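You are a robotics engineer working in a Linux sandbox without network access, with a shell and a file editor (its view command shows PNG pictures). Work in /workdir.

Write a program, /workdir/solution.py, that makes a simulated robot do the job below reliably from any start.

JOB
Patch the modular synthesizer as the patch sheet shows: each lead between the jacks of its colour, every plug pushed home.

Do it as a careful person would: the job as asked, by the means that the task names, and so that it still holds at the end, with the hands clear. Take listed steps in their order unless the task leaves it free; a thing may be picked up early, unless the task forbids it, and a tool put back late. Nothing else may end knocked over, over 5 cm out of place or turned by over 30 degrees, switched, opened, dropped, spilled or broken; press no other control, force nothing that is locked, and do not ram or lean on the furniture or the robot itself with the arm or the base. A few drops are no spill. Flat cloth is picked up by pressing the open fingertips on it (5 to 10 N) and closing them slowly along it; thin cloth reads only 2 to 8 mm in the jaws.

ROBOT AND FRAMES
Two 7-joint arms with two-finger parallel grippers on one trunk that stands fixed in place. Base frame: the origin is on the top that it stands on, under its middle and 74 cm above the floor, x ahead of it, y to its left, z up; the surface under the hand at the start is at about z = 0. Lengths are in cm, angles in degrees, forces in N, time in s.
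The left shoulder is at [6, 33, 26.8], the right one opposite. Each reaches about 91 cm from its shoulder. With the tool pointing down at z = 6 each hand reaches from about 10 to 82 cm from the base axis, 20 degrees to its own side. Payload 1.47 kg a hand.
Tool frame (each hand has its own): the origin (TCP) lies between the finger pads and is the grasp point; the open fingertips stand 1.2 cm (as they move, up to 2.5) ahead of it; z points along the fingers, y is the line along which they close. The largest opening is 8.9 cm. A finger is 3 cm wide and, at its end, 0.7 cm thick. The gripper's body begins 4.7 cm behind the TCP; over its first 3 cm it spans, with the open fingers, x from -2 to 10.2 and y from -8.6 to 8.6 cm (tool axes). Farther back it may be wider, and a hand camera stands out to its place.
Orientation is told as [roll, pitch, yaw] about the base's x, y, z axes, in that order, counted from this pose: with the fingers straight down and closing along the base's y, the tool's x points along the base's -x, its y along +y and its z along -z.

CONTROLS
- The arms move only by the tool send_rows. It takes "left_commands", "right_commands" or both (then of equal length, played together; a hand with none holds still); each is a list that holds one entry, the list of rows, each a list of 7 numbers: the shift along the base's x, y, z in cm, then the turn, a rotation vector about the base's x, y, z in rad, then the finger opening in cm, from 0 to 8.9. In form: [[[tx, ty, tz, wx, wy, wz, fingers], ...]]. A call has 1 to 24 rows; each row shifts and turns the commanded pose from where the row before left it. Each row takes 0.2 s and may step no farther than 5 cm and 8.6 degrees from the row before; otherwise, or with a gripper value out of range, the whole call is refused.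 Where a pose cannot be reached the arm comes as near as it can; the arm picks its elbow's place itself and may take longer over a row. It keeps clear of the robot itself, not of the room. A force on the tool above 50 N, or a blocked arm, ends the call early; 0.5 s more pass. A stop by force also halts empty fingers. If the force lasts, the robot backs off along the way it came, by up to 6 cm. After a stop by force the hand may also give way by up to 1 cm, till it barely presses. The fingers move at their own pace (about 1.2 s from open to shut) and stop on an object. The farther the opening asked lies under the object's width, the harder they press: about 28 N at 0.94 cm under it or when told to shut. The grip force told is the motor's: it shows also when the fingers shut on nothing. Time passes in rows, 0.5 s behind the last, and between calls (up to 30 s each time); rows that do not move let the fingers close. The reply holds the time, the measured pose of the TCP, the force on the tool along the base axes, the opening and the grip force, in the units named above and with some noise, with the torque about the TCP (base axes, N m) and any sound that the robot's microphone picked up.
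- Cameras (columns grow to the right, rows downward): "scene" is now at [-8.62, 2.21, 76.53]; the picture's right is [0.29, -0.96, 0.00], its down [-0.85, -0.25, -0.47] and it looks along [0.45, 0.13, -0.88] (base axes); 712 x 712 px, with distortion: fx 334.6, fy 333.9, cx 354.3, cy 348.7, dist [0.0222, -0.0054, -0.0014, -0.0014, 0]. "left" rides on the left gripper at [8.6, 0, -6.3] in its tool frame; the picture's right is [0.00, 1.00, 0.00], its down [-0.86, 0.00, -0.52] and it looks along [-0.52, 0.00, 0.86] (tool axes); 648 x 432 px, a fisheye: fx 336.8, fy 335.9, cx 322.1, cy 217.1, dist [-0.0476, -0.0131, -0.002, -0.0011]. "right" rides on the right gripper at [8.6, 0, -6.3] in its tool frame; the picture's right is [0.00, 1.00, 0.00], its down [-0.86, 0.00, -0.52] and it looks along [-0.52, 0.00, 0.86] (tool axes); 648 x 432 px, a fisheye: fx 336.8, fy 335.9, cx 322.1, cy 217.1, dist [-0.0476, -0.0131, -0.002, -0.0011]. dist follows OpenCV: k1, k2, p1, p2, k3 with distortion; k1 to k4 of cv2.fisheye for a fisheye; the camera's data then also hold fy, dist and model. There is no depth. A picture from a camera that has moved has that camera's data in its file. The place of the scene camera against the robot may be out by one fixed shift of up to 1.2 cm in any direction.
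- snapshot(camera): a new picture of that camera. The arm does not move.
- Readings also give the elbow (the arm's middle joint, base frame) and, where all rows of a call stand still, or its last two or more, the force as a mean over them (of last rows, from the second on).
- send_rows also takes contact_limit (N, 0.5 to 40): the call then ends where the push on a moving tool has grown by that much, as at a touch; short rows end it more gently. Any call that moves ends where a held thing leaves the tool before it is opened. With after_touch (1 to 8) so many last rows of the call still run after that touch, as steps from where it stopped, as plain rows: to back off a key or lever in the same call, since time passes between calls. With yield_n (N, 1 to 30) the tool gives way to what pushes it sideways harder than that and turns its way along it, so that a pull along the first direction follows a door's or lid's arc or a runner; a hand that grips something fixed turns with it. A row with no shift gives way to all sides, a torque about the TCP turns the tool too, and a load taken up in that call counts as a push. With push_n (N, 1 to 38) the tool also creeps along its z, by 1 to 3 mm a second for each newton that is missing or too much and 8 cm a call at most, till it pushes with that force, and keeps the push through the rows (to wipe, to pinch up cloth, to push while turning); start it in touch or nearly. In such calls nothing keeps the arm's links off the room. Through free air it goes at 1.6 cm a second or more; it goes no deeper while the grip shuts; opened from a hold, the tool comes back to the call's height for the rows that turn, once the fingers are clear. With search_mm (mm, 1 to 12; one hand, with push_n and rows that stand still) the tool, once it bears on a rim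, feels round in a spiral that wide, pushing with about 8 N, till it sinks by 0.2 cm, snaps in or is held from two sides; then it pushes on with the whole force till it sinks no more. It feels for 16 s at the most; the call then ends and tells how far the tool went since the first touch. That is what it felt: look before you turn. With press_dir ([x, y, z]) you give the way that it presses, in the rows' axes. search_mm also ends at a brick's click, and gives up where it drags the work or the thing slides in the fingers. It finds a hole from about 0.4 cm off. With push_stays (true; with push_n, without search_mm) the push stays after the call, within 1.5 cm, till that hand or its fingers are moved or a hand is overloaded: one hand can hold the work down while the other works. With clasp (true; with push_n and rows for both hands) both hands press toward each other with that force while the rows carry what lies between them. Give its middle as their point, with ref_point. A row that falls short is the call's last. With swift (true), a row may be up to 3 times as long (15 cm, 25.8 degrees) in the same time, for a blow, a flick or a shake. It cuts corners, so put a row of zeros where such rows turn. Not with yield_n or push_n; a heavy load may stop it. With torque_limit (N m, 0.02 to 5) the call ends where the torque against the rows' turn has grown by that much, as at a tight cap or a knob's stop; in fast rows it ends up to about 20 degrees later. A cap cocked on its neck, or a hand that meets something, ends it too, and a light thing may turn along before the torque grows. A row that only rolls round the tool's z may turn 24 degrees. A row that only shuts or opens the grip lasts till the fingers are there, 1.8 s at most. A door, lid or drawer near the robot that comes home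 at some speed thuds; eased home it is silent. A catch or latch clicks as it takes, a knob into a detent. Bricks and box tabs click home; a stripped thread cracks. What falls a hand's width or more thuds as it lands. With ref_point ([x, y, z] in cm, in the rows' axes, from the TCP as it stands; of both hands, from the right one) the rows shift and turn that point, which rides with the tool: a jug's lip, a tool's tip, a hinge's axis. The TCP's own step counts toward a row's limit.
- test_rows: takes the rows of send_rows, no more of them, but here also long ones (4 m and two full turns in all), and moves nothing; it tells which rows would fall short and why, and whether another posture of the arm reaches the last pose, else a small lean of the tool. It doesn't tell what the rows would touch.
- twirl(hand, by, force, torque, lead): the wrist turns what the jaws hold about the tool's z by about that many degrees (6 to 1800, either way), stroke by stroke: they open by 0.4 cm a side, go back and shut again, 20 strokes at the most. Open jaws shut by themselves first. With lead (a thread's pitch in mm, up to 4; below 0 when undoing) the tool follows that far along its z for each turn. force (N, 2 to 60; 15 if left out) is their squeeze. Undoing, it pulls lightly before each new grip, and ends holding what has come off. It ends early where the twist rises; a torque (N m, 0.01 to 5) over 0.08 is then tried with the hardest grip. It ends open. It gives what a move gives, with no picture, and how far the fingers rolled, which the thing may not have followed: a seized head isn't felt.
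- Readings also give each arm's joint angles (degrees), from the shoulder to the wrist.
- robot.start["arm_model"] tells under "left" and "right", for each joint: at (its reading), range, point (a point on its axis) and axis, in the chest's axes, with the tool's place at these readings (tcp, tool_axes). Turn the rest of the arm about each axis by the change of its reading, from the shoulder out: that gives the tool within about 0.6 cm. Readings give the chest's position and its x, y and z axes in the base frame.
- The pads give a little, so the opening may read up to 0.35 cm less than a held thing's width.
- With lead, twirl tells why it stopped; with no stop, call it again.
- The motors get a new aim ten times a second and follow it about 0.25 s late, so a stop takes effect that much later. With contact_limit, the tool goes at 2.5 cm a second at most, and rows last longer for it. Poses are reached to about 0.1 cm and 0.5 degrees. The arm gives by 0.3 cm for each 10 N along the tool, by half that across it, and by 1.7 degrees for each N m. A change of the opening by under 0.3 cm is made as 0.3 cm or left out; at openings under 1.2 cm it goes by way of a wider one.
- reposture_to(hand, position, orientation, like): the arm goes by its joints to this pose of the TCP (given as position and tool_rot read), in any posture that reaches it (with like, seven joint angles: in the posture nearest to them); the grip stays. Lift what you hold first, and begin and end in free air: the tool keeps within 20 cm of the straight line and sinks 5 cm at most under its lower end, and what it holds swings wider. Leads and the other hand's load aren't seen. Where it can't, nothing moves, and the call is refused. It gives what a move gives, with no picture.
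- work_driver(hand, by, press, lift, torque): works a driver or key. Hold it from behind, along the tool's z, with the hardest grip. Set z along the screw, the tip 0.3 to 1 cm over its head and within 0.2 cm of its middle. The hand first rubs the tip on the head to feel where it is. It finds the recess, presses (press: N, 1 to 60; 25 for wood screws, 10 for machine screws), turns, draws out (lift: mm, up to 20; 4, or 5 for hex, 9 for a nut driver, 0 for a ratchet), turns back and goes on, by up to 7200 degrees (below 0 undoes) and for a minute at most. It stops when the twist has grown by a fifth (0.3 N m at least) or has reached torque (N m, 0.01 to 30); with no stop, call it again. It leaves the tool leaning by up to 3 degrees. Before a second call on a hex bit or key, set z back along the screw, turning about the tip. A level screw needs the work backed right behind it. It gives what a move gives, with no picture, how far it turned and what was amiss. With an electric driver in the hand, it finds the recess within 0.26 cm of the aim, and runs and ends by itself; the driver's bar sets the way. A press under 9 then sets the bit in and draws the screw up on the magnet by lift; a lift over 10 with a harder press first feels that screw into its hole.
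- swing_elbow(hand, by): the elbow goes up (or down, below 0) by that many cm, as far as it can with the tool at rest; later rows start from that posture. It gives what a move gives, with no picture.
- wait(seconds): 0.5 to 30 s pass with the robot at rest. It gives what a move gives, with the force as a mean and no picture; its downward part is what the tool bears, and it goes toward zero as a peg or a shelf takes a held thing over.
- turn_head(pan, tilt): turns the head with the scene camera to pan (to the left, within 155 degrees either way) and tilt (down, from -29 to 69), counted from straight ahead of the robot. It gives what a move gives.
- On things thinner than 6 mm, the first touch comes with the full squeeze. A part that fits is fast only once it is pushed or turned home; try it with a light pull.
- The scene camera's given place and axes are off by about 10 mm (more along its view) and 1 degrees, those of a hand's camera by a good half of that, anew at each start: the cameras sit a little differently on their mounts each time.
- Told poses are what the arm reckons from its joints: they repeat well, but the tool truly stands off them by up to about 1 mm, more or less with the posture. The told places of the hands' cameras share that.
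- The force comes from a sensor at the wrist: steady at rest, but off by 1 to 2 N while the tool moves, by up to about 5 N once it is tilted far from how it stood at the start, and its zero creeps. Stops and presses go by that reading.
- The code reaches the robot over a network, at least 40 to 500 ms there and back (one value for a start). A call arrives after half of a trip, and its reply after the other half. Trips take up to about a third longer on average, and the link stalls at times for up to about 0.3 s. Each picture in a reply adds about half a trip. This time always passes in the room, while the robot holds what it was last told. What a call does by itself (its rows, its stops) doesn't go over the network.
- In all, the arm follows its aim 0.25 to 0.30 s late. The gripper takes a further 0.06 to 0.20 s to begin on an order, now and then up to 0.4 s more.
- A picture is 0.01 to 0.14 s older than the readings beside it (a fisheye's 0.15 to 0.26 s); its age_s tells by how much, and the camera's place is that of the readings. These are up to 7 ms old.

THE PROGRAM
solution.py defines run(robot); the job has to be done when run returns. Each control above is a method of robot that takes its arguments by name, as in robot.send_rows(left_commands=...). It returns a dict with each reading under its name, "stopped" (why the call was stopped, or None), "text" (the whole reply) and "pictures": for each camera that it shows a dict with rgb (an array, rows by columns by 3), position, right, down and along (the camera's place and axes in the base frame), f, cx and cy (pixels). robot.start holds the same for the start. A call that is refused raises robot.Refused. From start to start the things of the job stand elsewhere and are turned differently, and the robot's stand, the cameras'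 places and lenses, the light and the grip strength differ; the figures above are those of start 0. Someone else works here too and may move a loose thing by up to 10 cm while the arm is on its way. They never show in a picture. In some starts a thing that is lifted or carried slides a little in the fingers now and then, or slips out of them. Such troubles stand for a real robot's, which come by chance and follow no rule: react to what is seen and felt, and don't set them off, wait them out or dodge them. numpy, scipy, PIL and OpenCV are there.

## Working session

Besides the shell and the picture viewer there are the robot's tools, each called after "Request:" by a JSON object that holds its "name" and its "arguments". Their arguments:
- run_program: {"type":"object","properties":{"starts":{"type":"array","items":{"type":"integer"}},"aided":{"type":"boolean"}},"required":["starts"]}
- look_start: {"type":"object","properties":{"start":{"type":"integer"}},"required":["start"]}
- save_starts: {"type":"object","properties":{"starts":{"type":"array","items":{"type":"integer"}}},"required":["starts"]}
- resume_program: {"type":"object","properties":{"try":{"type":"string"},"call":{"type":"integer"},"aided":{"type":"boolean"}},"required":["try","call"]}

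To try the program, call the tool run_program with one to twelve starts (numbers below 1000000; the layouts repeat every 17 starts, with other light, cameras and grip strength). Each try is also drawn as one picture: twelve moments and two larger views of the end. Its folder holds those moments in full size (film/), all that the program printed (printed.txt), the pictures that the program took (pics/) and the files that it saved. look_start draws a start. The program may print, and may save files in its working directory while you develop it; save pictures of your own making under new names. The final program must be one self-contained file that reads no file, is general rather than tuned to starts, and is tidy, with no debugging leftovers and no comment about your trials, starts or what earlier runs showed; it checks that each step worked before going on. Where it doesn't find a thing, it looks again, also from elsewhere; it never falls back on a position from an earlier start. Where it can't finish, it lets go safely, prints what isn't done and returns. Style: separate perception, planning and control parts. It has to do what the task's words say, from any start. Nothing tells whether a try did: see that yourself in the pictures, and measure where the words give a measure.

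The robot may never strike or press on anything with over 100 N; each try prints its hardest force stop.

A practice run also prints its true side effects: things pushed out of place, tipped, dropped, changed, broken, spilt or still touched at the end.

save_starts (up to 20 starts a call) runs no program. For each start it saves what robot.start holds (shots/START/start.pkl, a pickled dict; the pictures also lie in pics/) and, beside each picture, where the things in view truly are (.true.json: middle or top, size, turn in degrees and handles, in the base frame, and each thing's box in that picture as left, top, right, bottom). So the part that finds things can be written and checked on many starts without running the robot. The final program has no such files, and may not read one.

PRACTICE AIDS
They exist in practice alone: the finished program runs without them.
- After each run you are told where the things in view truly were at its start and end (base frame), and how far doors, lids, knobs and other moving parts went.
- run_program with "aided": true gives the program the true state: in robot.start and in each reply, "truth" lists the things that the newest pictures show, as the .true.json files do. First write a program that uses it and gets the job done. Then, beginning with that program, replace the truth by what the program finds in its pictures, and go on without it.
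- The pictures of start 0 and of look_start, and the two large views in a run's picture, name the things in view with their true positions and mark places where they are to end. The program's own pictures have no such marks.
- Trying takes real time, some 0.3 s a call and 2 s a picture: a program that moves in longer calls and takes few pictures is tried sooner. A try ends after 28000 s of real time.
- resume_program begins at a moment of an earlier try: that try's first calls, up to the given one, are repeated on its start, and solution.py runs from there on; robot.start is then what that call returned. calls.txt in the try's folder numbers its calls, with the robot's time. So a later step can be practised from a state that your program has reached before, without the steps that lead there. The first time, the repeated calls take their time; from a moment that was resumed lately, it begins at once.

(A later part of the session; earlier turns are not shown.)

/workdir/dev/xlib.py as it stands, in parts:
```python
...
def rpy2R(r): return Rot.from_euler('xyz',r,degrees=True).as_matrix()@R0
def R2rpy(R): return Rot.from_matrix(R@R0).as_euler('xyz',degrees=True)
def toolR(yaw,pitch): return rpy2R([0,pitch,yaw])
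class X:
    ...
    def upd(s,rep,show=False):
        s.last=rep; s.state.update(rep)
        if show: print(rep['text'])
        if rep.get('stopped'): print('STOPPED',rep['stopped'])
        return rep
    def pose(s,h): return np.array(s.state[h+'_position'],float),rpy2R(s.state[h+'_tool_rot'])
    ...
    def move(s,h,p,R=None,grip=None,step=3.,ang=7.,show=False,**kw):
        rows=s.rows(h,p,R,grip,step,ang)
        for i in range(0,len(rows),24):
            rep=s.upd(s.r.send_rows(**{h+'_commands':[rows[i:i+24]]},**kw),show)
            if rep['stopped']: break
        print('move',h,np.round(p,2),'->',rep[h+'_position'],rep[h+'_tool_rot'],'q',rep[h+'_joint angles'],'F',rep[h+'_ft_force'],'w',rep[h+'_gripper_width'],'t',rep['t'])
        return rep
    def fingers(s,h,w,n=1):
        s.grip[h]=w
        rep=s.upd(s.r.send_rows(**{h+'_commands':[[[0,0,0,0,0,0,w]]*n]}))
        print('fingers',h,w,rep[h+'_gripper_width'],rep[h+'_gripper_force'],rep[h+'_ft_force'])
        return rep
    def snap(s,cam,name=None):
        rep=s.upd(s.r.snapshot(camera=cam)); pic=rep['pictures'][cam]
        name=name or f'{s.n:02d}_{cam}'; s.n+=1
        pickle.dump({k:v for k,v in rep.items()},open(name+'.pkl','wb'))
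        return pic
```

```bash
cd /workdir; cat > dev/mont.py <<'E'
import sys,cv2,numpy as np
# mont.py out cols scale files...
out,cols,sc=sys.argv[1],int(sys.argv[2]),float(sys.argv[3])
ims=[]
for f in sys.argv[4:]:
    crop=None
    if '@' in f: f,c=f.split('@'); crop=list(map(int,c.split(',')))
    im=cv2.imread(f)
    if crop: im=im[crop[1]:crop[3],crop[0]:crop[2]]
    im=cv2.resize(im,None,fx=sc,fy=sc,interpolation=cv2.INTER_CUBIC if sc>1 else cv2.INTER_AREA)
    cv2.putText(im,f.split('/')[-1][:-4],(5,18),0,0.6,(0,255,255),2); ims.append(im)
H=max(i.shape[0] for i in ims);W=max(i.shape[1] for i in ims)
ims=[np.pad(i,((0,H-i.shape[0]),(0,W-i.shape[1]),(0,0))) for i in ims]
while len(ims)%cols: ims.append(np.zeros_like(ims[0]))
cv2.imwrite(out,np.vstack([np.hstack(ims[i:i+cols]) for i in range(0,len(ims),cols)]))
E
P=runs/003_start3/pics; python3 dev/mont.py tmp/a.png 2 1 $P/006_right.png $P/009_right.png $P/011_right.png $P/015_right.png $P/017_right.png $P/019_right.png $P/022_right.png $P/027_left.png; grep ^move runs/003_start3/printed.txt
```

```text
move left [32 55 30] -> [31.99, 55.03, 29.96] [-0.1, 0.1, -0.1] q [52.2, -71.0, -50.5, 125.2, -49.8, 107.8, -169.3] F [0.0, 0.1, 0.1] w 8.89 t 2.5
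move right [30 12 30] -> [29.97, 12.08, 30.02] [0.0, -0.1, -0.1] q [47.8, 6.3, 15.2, 97.7, -1.8, 76.2, -116.6] F [0.4, -0.2, -0.4] w 8.89 t 5.4
move right [30 24 30] -> [29.98, 23.93, 29.86] [0.2, 19.9, 0.1] q [52.4, 45.7, 18.5, 41.0, 5.3, 102.8, -112.8] F [0.1, 0.0, -0.4] w 8.89 t 7.1
move right [30 20 16] -> [29.97, 19.98, 16.19] [-0.3, 30.0, -0.3] q [43.7, 40.2, 18.2, 74.5, 13.9, 83.1, -124.0] F [0.4, -0.2, -0.1] w 8.89 t 9.3
move right [30 12 12] -> [30.05, 11.99, 11.92] [0.0, 0.1, 0.2] q [49.2, 15.6, 13.3, 116.6, -4.7, 48.3, -115.0] F [0.0, -0.2, -0.1] w 8.89 t 11.4
move right [30 12 30] -> [29.99, 12.01, 29.97] [0.0, 0.1, 0.3] q [47.3, 6.3, 15.6, 97.8, -1.6, 76.2, -117.1] F [0.2, 0.2, -0.4] w 8.89 t 13.9
move right [26 -6 25] -> [26.03, -6.01, 25.07] [-0.1, 30.0, -0.3] q [35.5, -8.6, 4.1, 122.9, 19.1, 89.8, -144.5] F [-0.1, -0.2, -0.2] w 8.89 t 16.0
move right [27.  -4.5  6. ] -> [26.99, -4.51, 5.93] [-0.2, 30.1, -0.2] q [36.1, 12.2, 6.5, 133.0, 21.5, 59.8, -152.2] F [0.3, -0.3, -0.8] w 8.89 t 18.5
move right [26 -6 25] -> [26.01, -5.95, 25.0] [0.1, -0.1, 0.1] q [42.7, -27.5, 9.3, 139.0, 4.6, 68.1, -130.8] F [0.1, 0.0, -0.4] w 0.0 t 25.3
move left [32 35 30] -> [32.01, 44.17, 30.16] [-8.9, -21.1, -45.1] q [91.7, -115.7, -28.0, 129.7, -53.0, 131.6, -175.4] F [-0.1, 0.3, -0.3] w 8.89 t 27.7
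move right [32 15 28] -> [32.0, 15.02, 27.97] [-0.1, 0.1, 0.2] q [46.4, 14.1, 17.5, 91.4, -4.3, 75.2, -115.7] F [0.5, 0.0, 0.0] w 0.0 t 30.0
```

View /workdir/tmp/a.png

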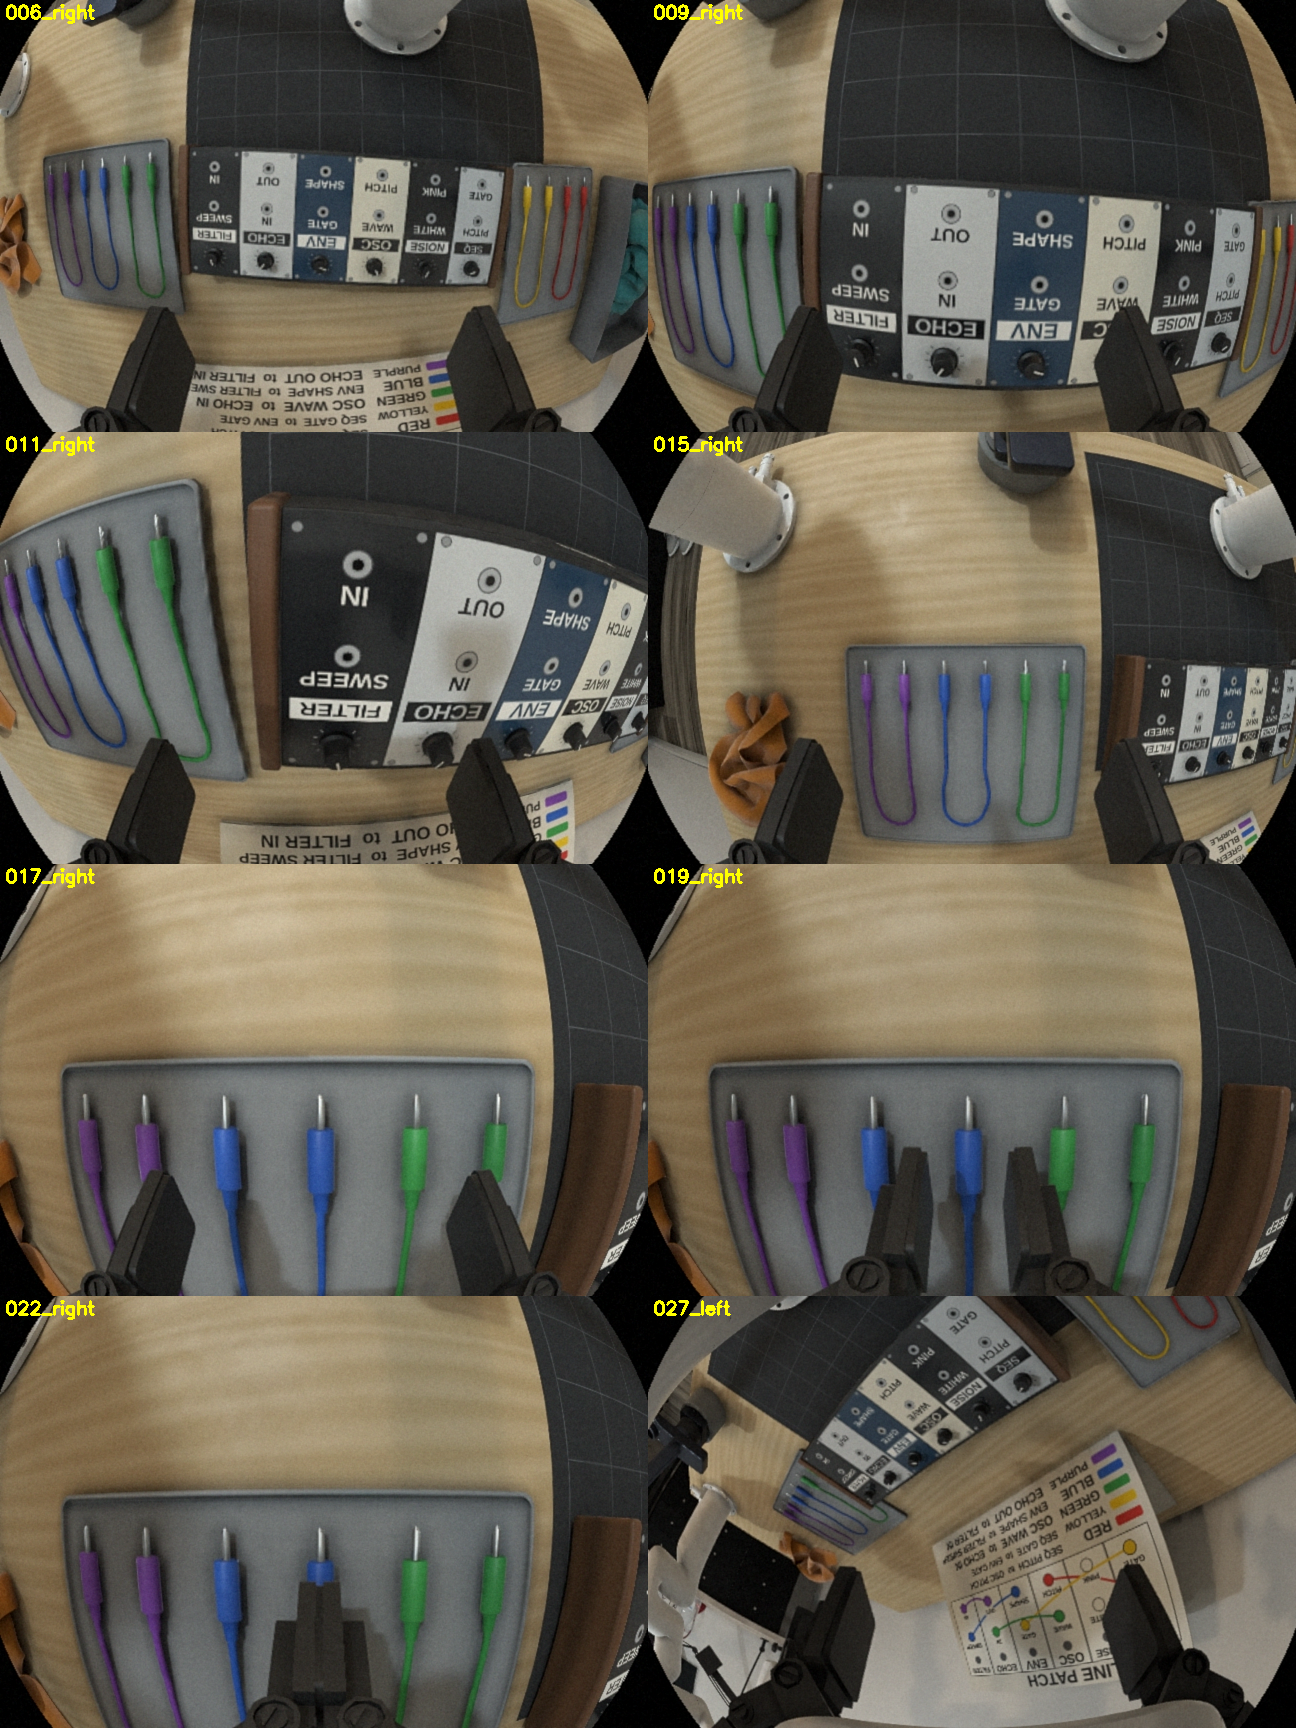

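View /workdir/runs/003_start3/film.png

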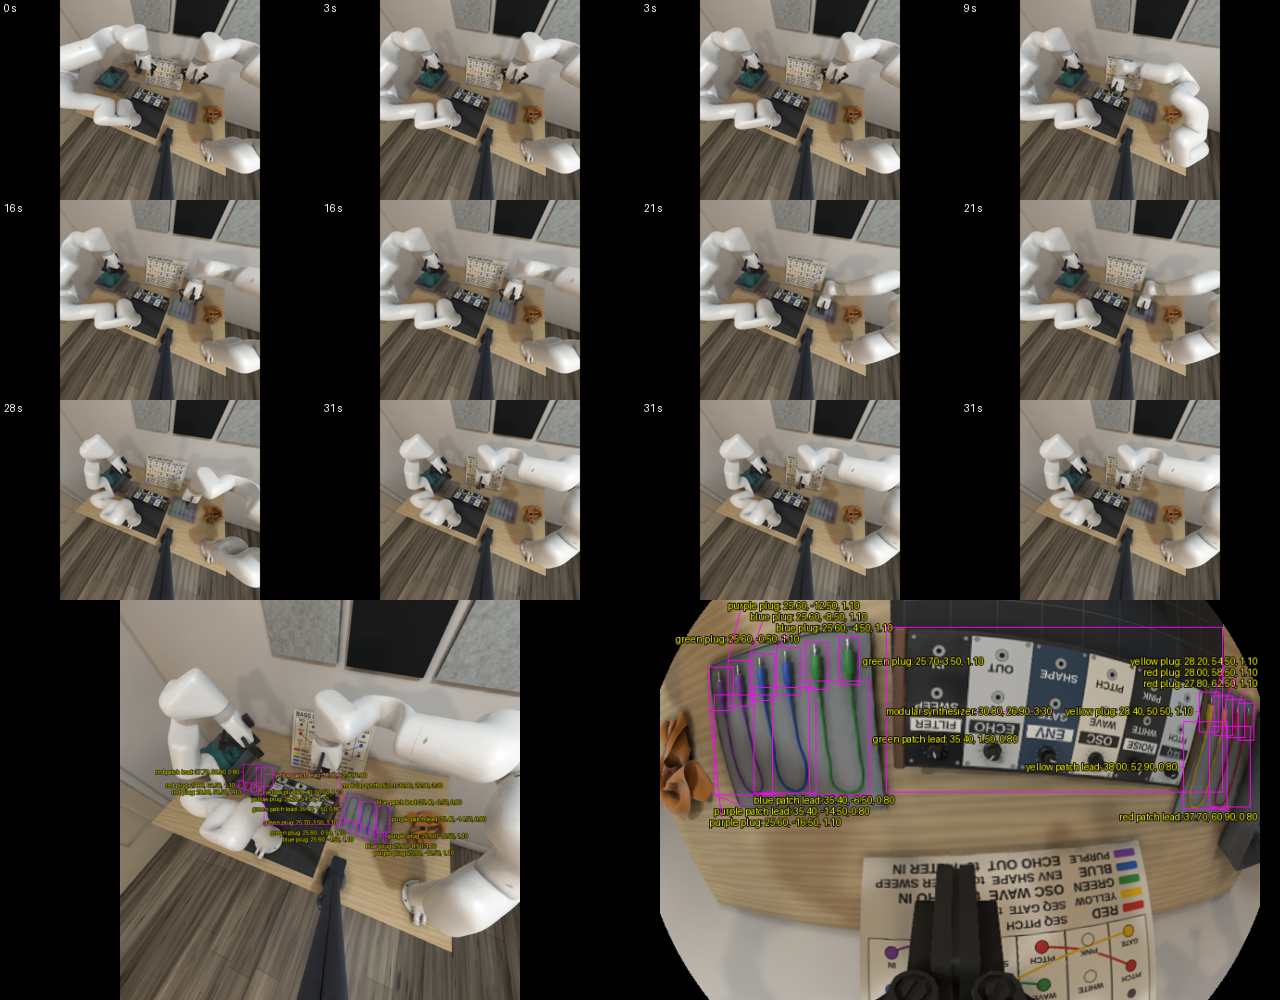

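```bash
cd /workdir; cat > dev/cam.py <<'E'
import numpy as np, cv2, json, pickle
class Cam:
    def __init__(s,d):
        s.p=np.array(d['position'],float); R=np.array([d['right'],d['down'],d['along']],float)
        u,_,vt=np.linalg.svd(R); s.R=u@vt
        s.K=np.array([[d['f'],0,d['cx']],[0,d.get('fy',d['f']),d['cy']],[0,0,1.]]); s.D=np.array(d['dist'],float); s.fish=d['model']=='fisheye'
        s.rgb=d.get('rgb')
    def proj(s,P):
        P=np.asarray(P,float); sh=P.shape[:-1]; Q=(P.reshape(-1,3)-s.p)@s.R.T
        if s.fish:
            r=np.hypot(Q[:,0],Q[:,1])+1e-12; th=np.arctan2(r,Q[:,2]); t2=th*th
            d=th*(1+t2*(s.D[0]+t2*(s.D[1]+t2*(s.D[2]+t2*s.D[3]))))
            uv=Q[:,:2]*(d/r)[:,None]*[s.K[0,0],s.K[1,1]]+s.K[:2,2]
        else: uv=cv2.projectPoints(Q,np.zeros(3),np.zeros(3),s.K,s.D)[0][:,0]
        return uv.reshape(*sh,2)
    def ray(s,uv):
        uv=np.asarray(uv,float).reshape(-1,1,2)
        n=(cv2.fisheye.undistortPoints(uv,s.K,s.D) if s.fish else cv2.undistortPoints(uv,s.K,s.D))[:,0]
        d=np.c_[n,np.ones(len(n))]@s.R
        return d/np.linalg.norm(d,axis=1,keepdims=True)
    def onz(s,uv,z):
        d=s.ray(uv); return s.p+d*((z-s.p[2])/d[:,2])[:,None]
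    def plane(s,o,ex,ey,nx,ny):
        g=np.array(o,float)+np.arange(nx)[None,:,None]*np.array(ex,float)+np.arange(ny)[:,None,None]*np.array(ey,float)
        uv=s.proj(g).astype(np.float32)
        return cv2.remap(s.rgb,uv[...,0],uv[...,1],cv2.INTER_CUBIC)
def load(path):
    d=json.load(open(path+'.json')); d['rgb']=cv2.imread(path+'.png')[...,::-1].copy(); return Cam(d)
def tri(obs):
    A=np.zeros((3,3));b=np.zeros(3)
    for c,uv in obs:
        d=c.ray(uv)[0];M=np.eye(3)-np.outer(d,d);A+=M;b+=M@c.p
    P=np.linalg.solve(A,b); return P,[np.round(c.proj(P)-uv,1) for c,uv in obs]
E
cat > tmp/t1.py <<'E'
import sys; sys.path.insert(0,'dev')
from cam import *
np.set_printoptions(precision=2,suppress=True)
P='runs/003_start3/pics/'
a,b,c=[load(P+n) for n in('006_right','009_right','011_right')]
for o in [((214,166),(861-648,208),(357,564-432)),((214,206),(858-648,272),(347,656-432)),((268,168),(951-648,214),(490,580-432)),((267,208),(947-648,280),(466,662-432)),((325,171),(1045-648,219),(576,597-432))]:
    print(tri(list(zip((a,b,c),o))))
print(tri([(a,(485,184)),(b,(1237-648,231))]))
from scipy.spatial.transform import Rotation as Rot
R=Rot.from_euler('z',-3,degrees=True).as_matrix()
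ims=[k.plane(np.array([30.8,26.9,5.0])+R@[9,20,0],R@[0,-1/30,0],R@[-1/30,0,0],1200,540) for k in (a,b)]
cv2.imwrite('tmp/a.png',np.vstack(ims)[...,::-1])
E
python3 tmp/t1.py
```

```text
(array([25.34, 13.1 ,  5.82]), [array([ 1.3, -0.1]), array([ 0.4, -3.5]), array([-4. ,  5.6])])
(array([29.47, 12.87,  5.85]), [array([ 0.7, -0.1]), array([ 1.4, -2.3]), array([-3.4,  3.8])])
(array([25.66, 18.8 ,  6.16]), [array([ 1.2, -0.3]), array([ 0.3, -5. ]), array([-3.7,  7. ])])
(array([29.71, 18.56,  6.09]), [array([0.8, 0.1]), array([ 0.9, -3.7]), array([-3. ,  4.4])])
(array([25.96, 24.37,  6.27]), [array([ 1.1, -0.6]), array([ 0., -5.]), array([-2.9,  6.4])])
(array([27.19, 41.81,  5.65]), [array([0. , 1.4]), array([-0.1, -1.9])])
```

View /workdir/tmp/a.png

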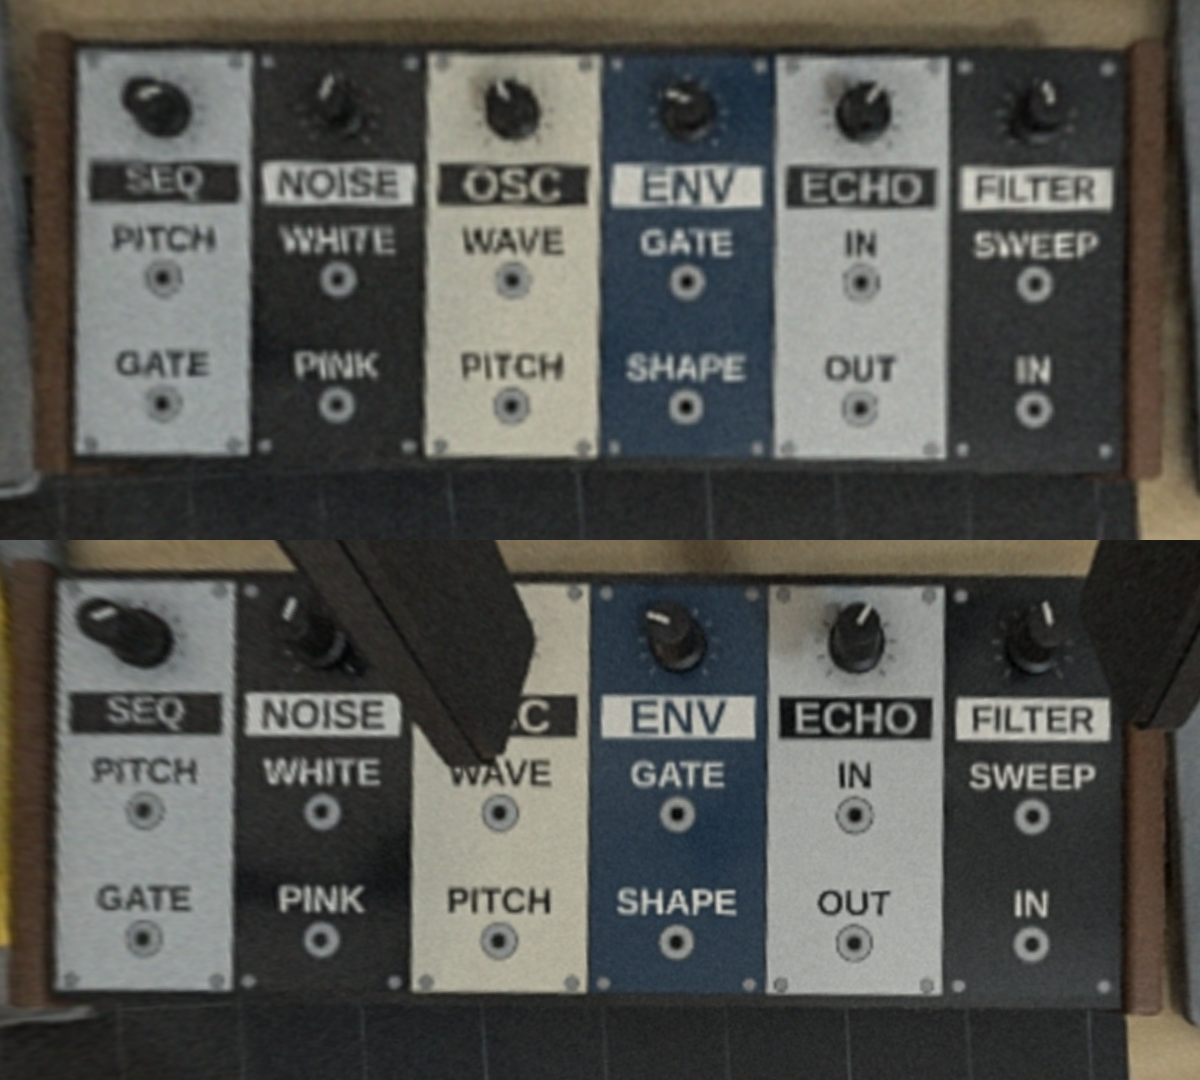

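```bash
cd /workdir; cat > dev/kin.py <<'E'
import numpy as np
from scipy.spatial.transform import Rotation as Rot
def rodr(a,t):
    K=np.array([[0,-a[2],a[1]],[a[2],0,-a[0]],[-a[1],a[0],0]]); return np.eye(3)+np.sin(t)*K+(1-np.cos(t))*K@K
class Arm:
    def __init__(s,start,h):
        m=start['arm_model'][h]; c=np.array(start['chest position']); A=np.array(start['chest axes']).T
        s.at=np.array(m['at']); s.rng=np.array(m['range']); s.pt=np.array(m['point'])@A.T+c; s.ax=np.array(m['axis'])@A.T; s.ax/=np.linalg.norm(s.ax,axis=1,keepdims=True)
        s.tcp=A@m['tcp']+c; u,_,vt=np.linalg.svd(A@np.array(m['tool_axes']).T); s.R=u@vt
    def fk(s,q):
        R=np.eye(3);t=np.zeros(3);P=np.zeros((7,3));A=np.zeros((7,3))
        for i in range(7):
            P[i]=R@s.pt[i]+t;A[i]=R@s.ax[i]
            r=rodr(s.ax[i],np.radians(q[i]-s.at[i])); t=t+R@(s.pt[i]-r@s.pt[i]); R=R@r
        return R@s.tcp+t,R@s.R,P,A
    def ik(s,p,R,q,it=100,m=3):
        q=np.array(q,float)
        for _ in range(it):
            x,Rx,P,A=s.fk(q); e=np.r_[p-x,20*Rot.from_matrix(R@Rx.T).as_rotvec()]
            if np.linalg.norm(e)<0.02: return q,True
            J=np.r_[np.cross(A,x-P).T,20*A.T]
            d=J.T@np.linalg.solve(J@J.T+1.*np.eye(6),e); d*=min(1,0.3/np.abs(d).max())
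            q=np.clip(q+np.degrees(d),s.rng[:,0]+m,s.rng[:,1]-m)
        return q,False
E
cat > tmp/t2.py <<'E'
import sys; sys.path.insert(0,'dev')
from kin import *; from xlib import *
np.set_printoptions(precision=1,suppress=True,linewidth=150)
st=pickle.load(open('shots/3/start.pkl','rb'))
L=Arm(st,'left');Rr=Arm(st,'right')
for a in(L,Rr):
    p,R,P,A=a.fk(np.zeros(7)); print(p,'\n',R,'\n',np.c_[P,A])
print(L.fk([52.2,-71.0,-50.5,125.2,-49.8,107.8,-169.3])[:3]); print(R2rpy(Rr.fk([43.7,40.2,18.2,74.5,13.9,83.1,-124.0])[1]))
for s in range(17):
    d=pickle.load(open(f'shots/{s}/start.pkl','rb')); print(s,d['left_joint angles'],d['right_joint angles'])
E
python3 tmp/t2.py
cat > dev/e2.py <<'E'
def run(robot):
    x=X(robot)
    x.move('left',[32,55,30],toolR(0,0))
    x.upd(robot.turn_head(pan=0,tilt=55))
    # tool z along +y, tool y up / tool x up
    Ra=np.array([[-1,0,0],[0,0,1],[0,1,0]],float).T
    Ra=np.array([[-1,0,0],[0,0,1.],[0,1,0]]).T
    def RR(xa,za):
        xa=np.array(xa,float);za=np.array(za,float);xa/=np.linalg.norm(xa);za/=np.linalg.norm(za);return np.array([xa,np.cross(za,xa),za]).T
    x.move('right',[25,10,42],RR([-.8,0,-.6],[0,1,0]),grip=2.5)
    x.upd(robot.wait(seconds=.5)); x.snap('scene')
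    x.move('right',[25,10,42],RR([-.6,0,.8],[0,1,0]))
    x.upd(robot.wait(seconds=.5)); x.snap('scene')
    x.move('right',[25,10,42],RR([.8,0,.6],[0,1,0]))
    x.upd(robot.wait(seconds=.5)); x.snap('scene')
    x.move('right',[25,10,42],RR([.6,0,-.8],[0,1,0]))
    x.upd(robot.wait(seconds=.5)); x.snap('scene')
    x.fingers('right',1.1)
    x.upd(robot.wait(seconds=.5)); x.snap('scene')
E
cat dev/xlib.py dev/e2.py > solution.py
```

```text
[ -4.1  33.  115. ] 
 [[-1. -0.  0.]
 [ 0. -1.  0.]
 [ 0.  0.  1.]] 
 [[  6.   33.   26.8   0.    0.   -1. ]
 [  6.   33.   26.8   0.    1.    0. ]
 [  6.   33.   56.1  -0.    0.   -1. ]
 [ 11.3  33.   56.1   0.    1.    0. ]
 [  3.5  33.   90.4  -0.    0.   -1. ]
 [  3.5  33.   90.4   0.    1.    0. ]
 [ -4.1  33.  100.1  -0.   -0.   -1. ]]
[ -4.1 -33.  115. ] 
 [[-1. -0.  0.]
 [ 0. -1. -0.]
 [ 0. -0.  1.]] 
 [[  6.  -33.   26.8   0.    0.    1. ]
 [  6.  -33.   26.8   0.    1.    0. ]
 [  6.  -33.   56.1  -0.   -0.    1. ]
 [ 11.2 -33.   56.1   0.    1.    0. ]
 [  3.5 -33.   90.3  -0.   -0.    1. ]
 [  3.5 -33.   90.3   0.    1.    0. ]
 [ -4.1 -33.  100.    0.   -0.    1. ]]
(array([32. , 55. , 29.9]), array([[-1.,  0., -0.],
       [ 0.,  1., -0.],
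       [ 0., -0., -1.]]), array([[  6. ,  33. ,  26.8],
       [  6. ,  33. ,  26.8],
       [-11. ,  54.9,  36.3],
       [ -7.1,  56.5,  39.5],
       [ 24.6,  56.5,  54.6],
       [ 24.6,  56.5,  54.6],
       [ 32. ,  55.1,  44.9]]))
[-0.4 30.  -0.4]
0 [-70.5, -14.6, -2.0, 125.8, -0.5, 68.8, 107.8] [47.1, -17.9, -10.0, 117.0, -3.1, 80.6, -141.8]
1 [-81.0, -15.1, -2.9, 113.6, -0.8, 81.5, 96.3] [33.9, 12.4, 9.0, 93.9, -2.0, 73.7, -136.6]
2 [-87.3, -15.3, -1.3, 119.7, -0.4, 75.5, 91.5] [103.8, -32.9, -83.5, 99.7, -32.9, 85.3, -155.4]
3 [56.4, -45.7, -32.4, 129.9, -22.5, 91.1, -147.9] [38.1, -7.1, 3.4, 107.6, 0.4, 79.5, -138.5]
4 [-49.6, -16.4, -20.7, 114.8, -5.8, 80.6, 111.5] [43.9, -13.4, -5.2, 112.7, -1.2, 80.6, -141.0]
5 [-76.8, -15.3, -2.0, 119.4, -0.5, 75.9, 101.4] [80.4, -7.8, -35.9, 113.6, -4.8, 72.8, -133.8]
6 [-83.0, -15.1, -1.0, 120.4, -0.1, 74.8, 96.2] [30.9, 10.1, 10.4, 85.5, -1.7, 84.5, -138.5]
7 [-76.4, -15.3, -1.1, 119.7, -0.3, 75.6, 102.6] [31.2, 9.3, 9.3, 84.0, -1.5, 86.8, -139.6]
8 [49.8, -34.7, -26.9, 122.4, -15.0, 89.3, -152.8] [37.7, -6.8, 4.0, 113.8, 0.5, 73.0, -138.5]
9 [62.2, -51.5, -34.3, 128.7, -26.4, 96.5, -144.0] [29.7, 8.9, 10.8, 95.7, -1.7, 75.6, -139.0]
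10 [-77.2, -15.2, -2.9, 121.2, -0.8, 74.0, 100.3] [28.5, 8.4, 11.5, 84.6, -1.7, 87.2, -140.1]
11 [-82.5, -14.5, 0.2, 125.7, 0.0, 68.8, 97.7] [36.9, -8.2, 3.8, 107.9, 0.5, 80.3, -139.3]
12 [-68.7, -15.1, -3.4, 119.9, -1.0, 75.3, 108.1] [16.0, 1.6, 11.2, 106.4, -0.3, 71.9, -152.7]
13 [-77.8, -15.2, -1.3, 121.2, -0.5, 74.2, 100.9] [26.8, 5.5, 10.9, 88.6, -1.0, 85.9, -142.2]
14 [68.4, -44.2, -51.8, 125.4, -33.3, 86.2, -151.6] [15.1, 18.0, 26.2, 80.0, -7.9, 83.8, -138.9]
15 [-79.2, -14.9, -0.6, 124.1, -0.1, 70.8, 100.3] [28.9, 10.7, 12.8, 98.1, -2.5, 71.5, -137.6]
16 [-75.7, -15.2, -1.6, 120.6, -0.4, 74.6, 102.9] [37.5, -7.8, 3.6, 109.7, 0.5, 78.2, -139.0]
```

Request:
{"name": "run_program", "arguments": {"starts": [14], "aided": true}}

```text
start 14: the program ran to its end; ended at 26 s after 17 calls; force stops 0; side effects: none; picture: runs/004_start14/film.png
truly, at the start (base frame, cm): red patch lead middle [30.4, 65.4, 0.8]; red plug middle [20.7, 67.5, 1.1], turned -90.0 degrees; red plug middle [20.7, 63.5, 1.1], turned -90.0 degrees; yellow patch lead middle [30.4, 57.5, 0.8]; yellow plug middle [20.7, 59.5, 1.1], turned -90.0 degrees; yellow plug middle [20.7, 55.5, 1.1], turned -90.0 degrees; green patch lead middle [30.4, 6.5, 0.8]; green plug middle [20.7, 8.5, 1.1], turned -90.0 degrees; green plug middle [20.7, 4.5, 1.1], turned -90.0 degrees; blue patch lead middle [30.4, -1.5, 0.8]; blue plug middle [20.6, 0.5, 1.1], turned -90.0 degrees; blue plug middle [20.6, -3.5, 1.1], turned -90.0 degrees; purple patch lead middle [30.4, -9.5, 0.8]; purple plug middle [20.6, -7.5, 1.1], turned -90.0 degrees; purple plug middle [20.6, -11.5, 1.1], turned -90.0 degrees; patch sheet middle [57.9, 24.1, 13.3], turned -89.0 degrees
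truly, at the end (base frame, cm): red patch lead middle [30.4, 65.4, 0.8]; red plug middle [20.7, 67.5, 1.1], turned -90.0 degrees; red plug middle [20.7, 63.5, 1.1], turned -90.0 degrees; yellow patch lead middle [30.4, 57.5, 0.8]; yellow plug middle [20.7, 59.5, 1.1], turned -90.0 degrees; yellow plug middle [20.7, 55.5, 1.1], turned -90.0 degrees; green patch lead middle [30.4, 6.5, 0.8]; green plug middle [20.7, 8.5, 1.1], turned -90.0 degrees; green plug middle [20.7, 4.5, 1.1], turned -90.0 degrees; blue patch lead middle [30.4, -1.5, 0.8]; blue plug middle [20.6, 0.5, 1.1], turned -90.0 degrees; blue plug middle [20.6, -3.5, 1.1], turned -90.0 degrees; purple patch lead middle [30.4, -9.5, 0.8]; purple plug middle [20.6, -7.5, 1.1], turned -90.0 degrees; purple plug middle [20.6, -11.5, 1.1], turned -90.0 degrees; narrow lead tray middle [28.0, 61.5, 0.5], turned -90.0 degrees
move left [32 55 30] -> [31.92, 55.1, 29.98] [-0.1, -0.2, 0.0] q [51.7, -71.0, -50.4, 125.5, -49.7, 107.4, -169.5] F [0.0, -0.5, -0.1] w 8.89 t 2.4
move right [25 10 42] -> [25.0, 9.94, 42.01] [89.8, -36.9, 0.2] q [130.2, -61.9, -62.0, 158.9, -1.8, -26.4, -176.4] F [0.8, 0.7, 0.9] w 2.54 t 7.4
move right [25 10 42] -> [24.95, 10.04, 42.06] [89.7, 53.2, -0.2] q [137.0, -70.5, -56.1, 157.2, 27.5, -28.6, -114.7] F [0.8, 0.3, 0.9] w 2.54 t 12.1
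move right [25 10 42] -> [24.99, 10.06, 42.01] [-90.0, 36.6, 180.0] q [154.0, -89.3, -49.8, 151.1, 55.7, -44.2, -62.2] F [0.8, 0.5, 0.5] w 2.54 t 16.9
move right [25 10 42] -> [24.99, 10.07, 42.02] [-89.9, -53.1, -180.0] q [155.9, -91.3, -49.1, 150.4, 57.1, -46.2, 24.6] F [0.9, 0.6, 0.7] w 2.54 t 21.6
fingers right 1.1 1.13 0.0 [0.8, 0.7, 0.8]
```

```bash
cd /workdir; cat > tmp/t3.py <<'E'
import sys,glob; sys.path.insert(0,'dev')
from cam import *; from xlib import *
fs=sorted(glob.glob('runs/004_start14/0*_scene.pkl'))
poses=[([25.0, 9.94, 42.01],[89.8, -36.9, 0.2]),([24.95, 10.04, 42.06],[89.7, 53.2, -0.2]),([24.99, 10.06, 42.01],[-90.0, 36.6, 180.0]),([24.99, 10.07, 42.02],[-89.9, -53.1, -180.0])]
ims=[]
for i,(f,(p,r)) in enumerate(zip(fs,poses)):
    c=Cam(pickle.load(open(f,'rb'))['pictures']['scene']); R=rpy2R(r); p=np.array(p)
    a=R[:,1] if i%2==0 else R[:,0]
    S=22
    im=c.plane(p+R[:,2]*4+a*12,-R[:,2]/S,-a/S,30*S,24*S).copy()
    for k in range(0,30,2):
        cv2.line(im,(k*S,0),(k*S,8),(255,255,0),1); cv2.putText(im,str(4-k),(k*S-5,22),0,.4,(255,255,0))
    for k in range(0,24,2):
        cv2.line(im,(0,k*S),(8,k*S),(255,255,0),1); cv2.putText(im,str(12-k),(10,k*S+4),0,.4,(255,255,0))
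    for k in range(0,30,2):
        for j in range(0,24,2): cv2.circle(im,(k*S,j*S),1,(255,0,0),-1)
    ims.append(im)
cv2.imwrite('tmp/a.png',np.vstack([np.hstack(ims[:2]),np.hstack(ims[2:])])[...,::-1])
E
python3 tmp/t3.py
```

```text
(no output)
```

View /workdir/tmp/a.png

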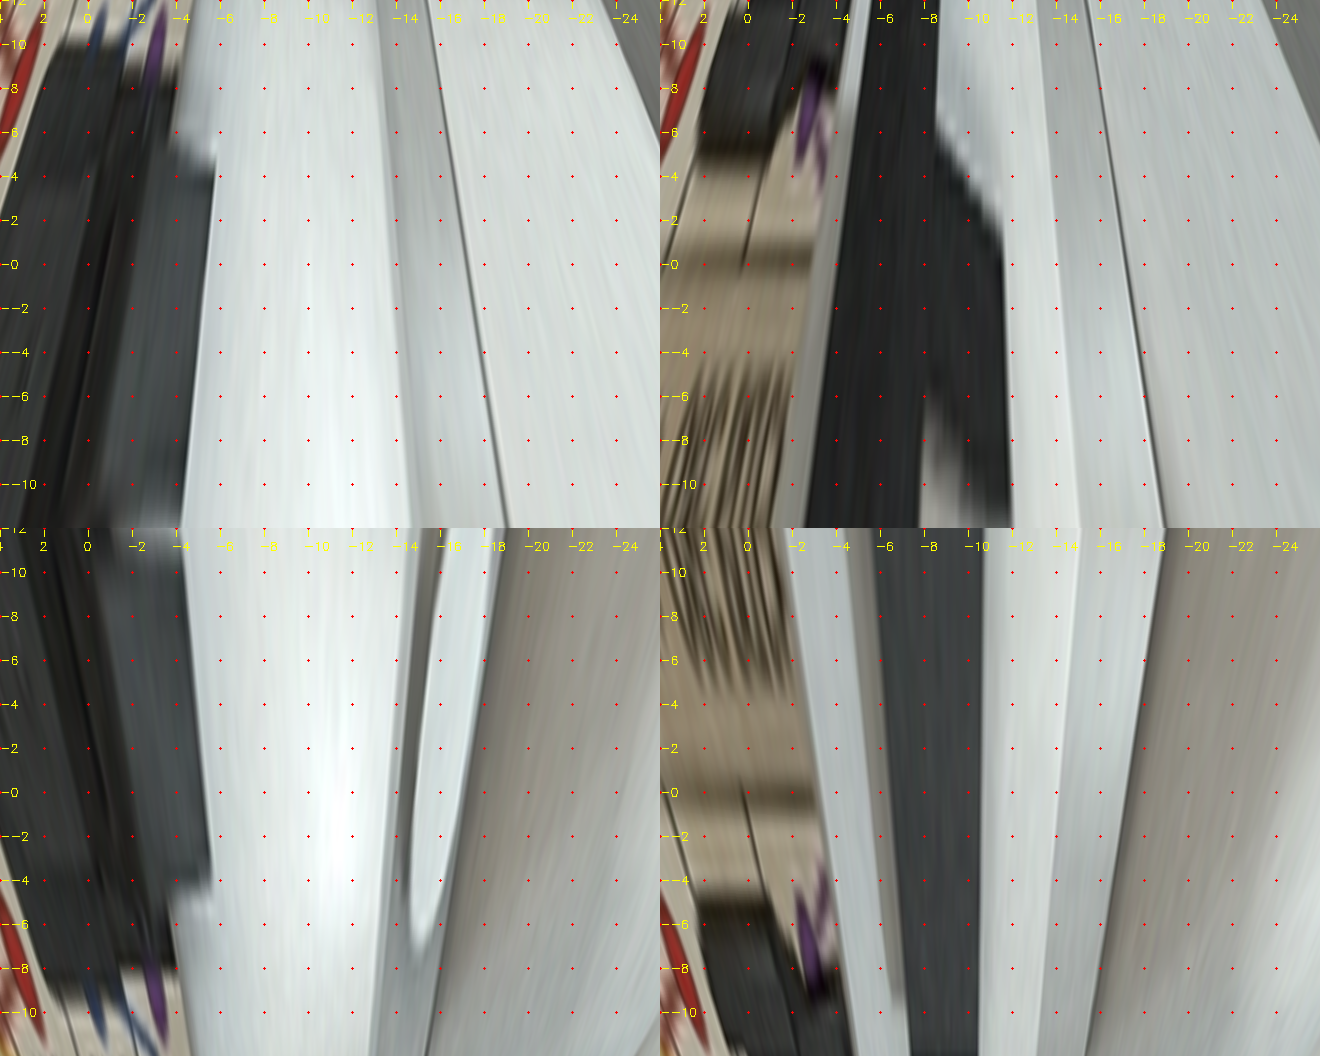

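```bash
cd /workdir; sed -i 's/if i%2==0 else/if i%2==1 else/' tmp/t3.py; python3 tmp/t3.py
```

```text
(no output)
```

View /workdir/tmp/a.png

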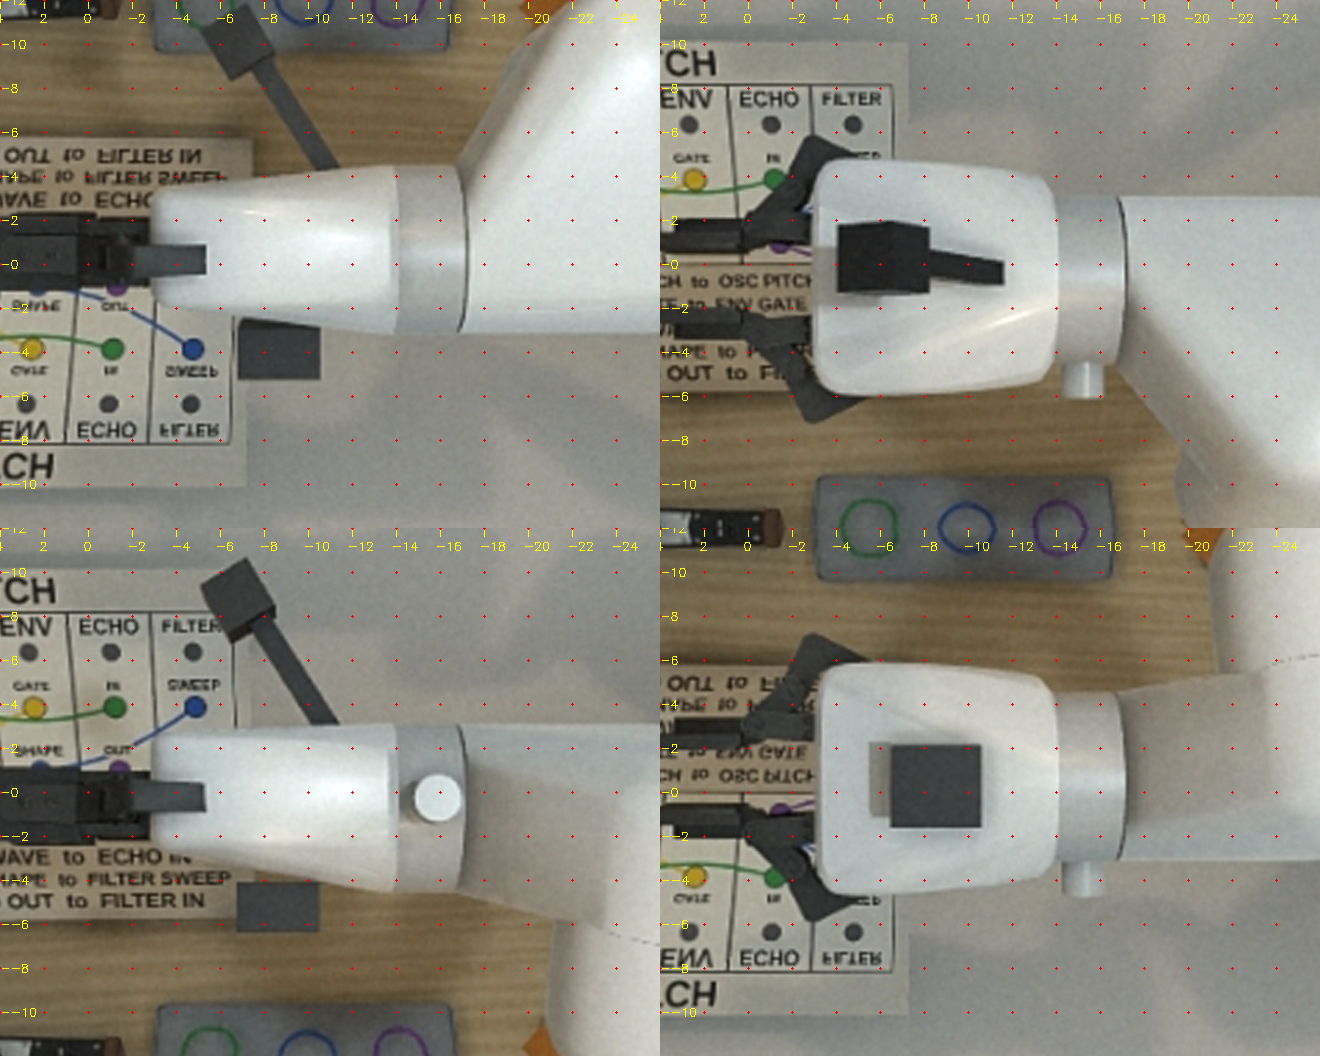

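```bash
cd /workdir; cat > tmp/t4.py <<'E'
import sys,glob; sys.path.insert(0,'dev')
from cam import *
c=load('runs/003_start3/pics/019_right')
S=100
im=c.plane([21.6,-3,1.05],[1/S,0,0],[0,-1/S,0],1000,300).copy()
for k in range(0,1000,50): cv2.line(im,(k,0),(k,20 if k%100 else 40),(255,255,0),1)
cv2.imwrite('tmp/a.png',im[...,::-1])
E
python3 tmp/t4.py
cat >> dev/xlib.py <<'E'
    def still(s,cam,name=None):
        s.upd(s.r.wait(seconds=0.5)); pic=s.snap(cam,name)
        d=pickle.load(open((name or f'{s.n-1:02d}_{cam}')+'.pkl','rb')); d['state']={k:v for k,v in s.state.items() if k!='pictures'}
        pickle.dump(d,open((name or f'{s.n-1:02d}_{cam}')+'.pkl','wb')); return pic
    def plugs(s,col): return [(t['centre'],t['yaw'],t['tilt']) for t in s.last.get('truth',[]) if t['name']==col+' plug']
E
cat > dev/e3.py <<'E'
def run(robot):
    x=X(robot); h='right'
    x.move('left',[32,55,30],toolR(0,0))
    for p,yaw,pit in [([30,24,26],0,20),([31,22,14],0,30),([33,14,14],-45,0),([30,18,14],-90,0),([30,18,14],-135,-20),([28,18,14],-180,-30),([28,14,12],-180,0),([28,22,14],-225,0)]:
        x.move(h,p,toolR(yaw,pit),grip=8.9); x.still(h)
    x.move(h,[28,10,25],toolR(-110,0))
    x.move(h,[28,-8.5,15],toolR(0,0))
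    R=toolR(0,60)
    A=np.array([-1.5,0,2.4])
    corner=np.array([25.6+0.35,-8.5,0.5])
    x.move(h,corner-R@A+[0,0,8],R,grip=2.5); x.still(h)
    x.move(h,corner-R@A+[0,0,1],R); x.still(h)
    x.move(h,corner-R@A+[0,0,-0.6],R,step=.2,contact_limit=3,show=True); 
    p,_=x.pose(h); print('corner z',(p+R@A)[2])
    x.still(h); print(x.plugs('blue'))
    x.move(h,p+[0,0,0.15],R)
    x.fingers(h,0); x.still(h); print(x.plugs('blue'))
    x.move(h,p+[0,0,6],R); x.still(h); print(x.plugs('blue'))
    x.move(h,[27,-3,16],toolR(0,-30)); x.still(h); print(x.plugs('blue')); x.snap('scene')
    x.move(h,[28,3,16],toolR(-90,-30)); x.still(h); print(x.plugs('blue')); x.snap('scene')
    x.move(h,[31,12.9,14],toolR(-179,-30)); x.still(h); print(x.plugs('blue')); x.snap('scene')
E
cat dev/xlib.py dev/e3.py > solution.py
```

```text
(no output)
```

View /workdir/tmp/a.png

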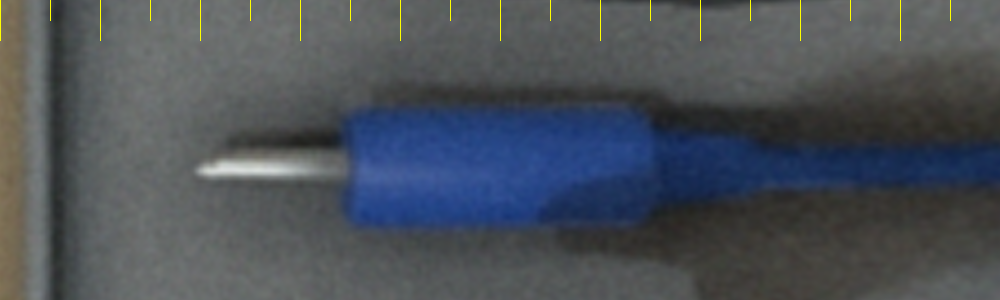

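```bash
cd /workdir; sed -i 's/25.6+0.35/25.6+0.6/' dev/e3.py; cat dev/xlib.py dev/e3.py > solution.py
```

```text
(no output)
```

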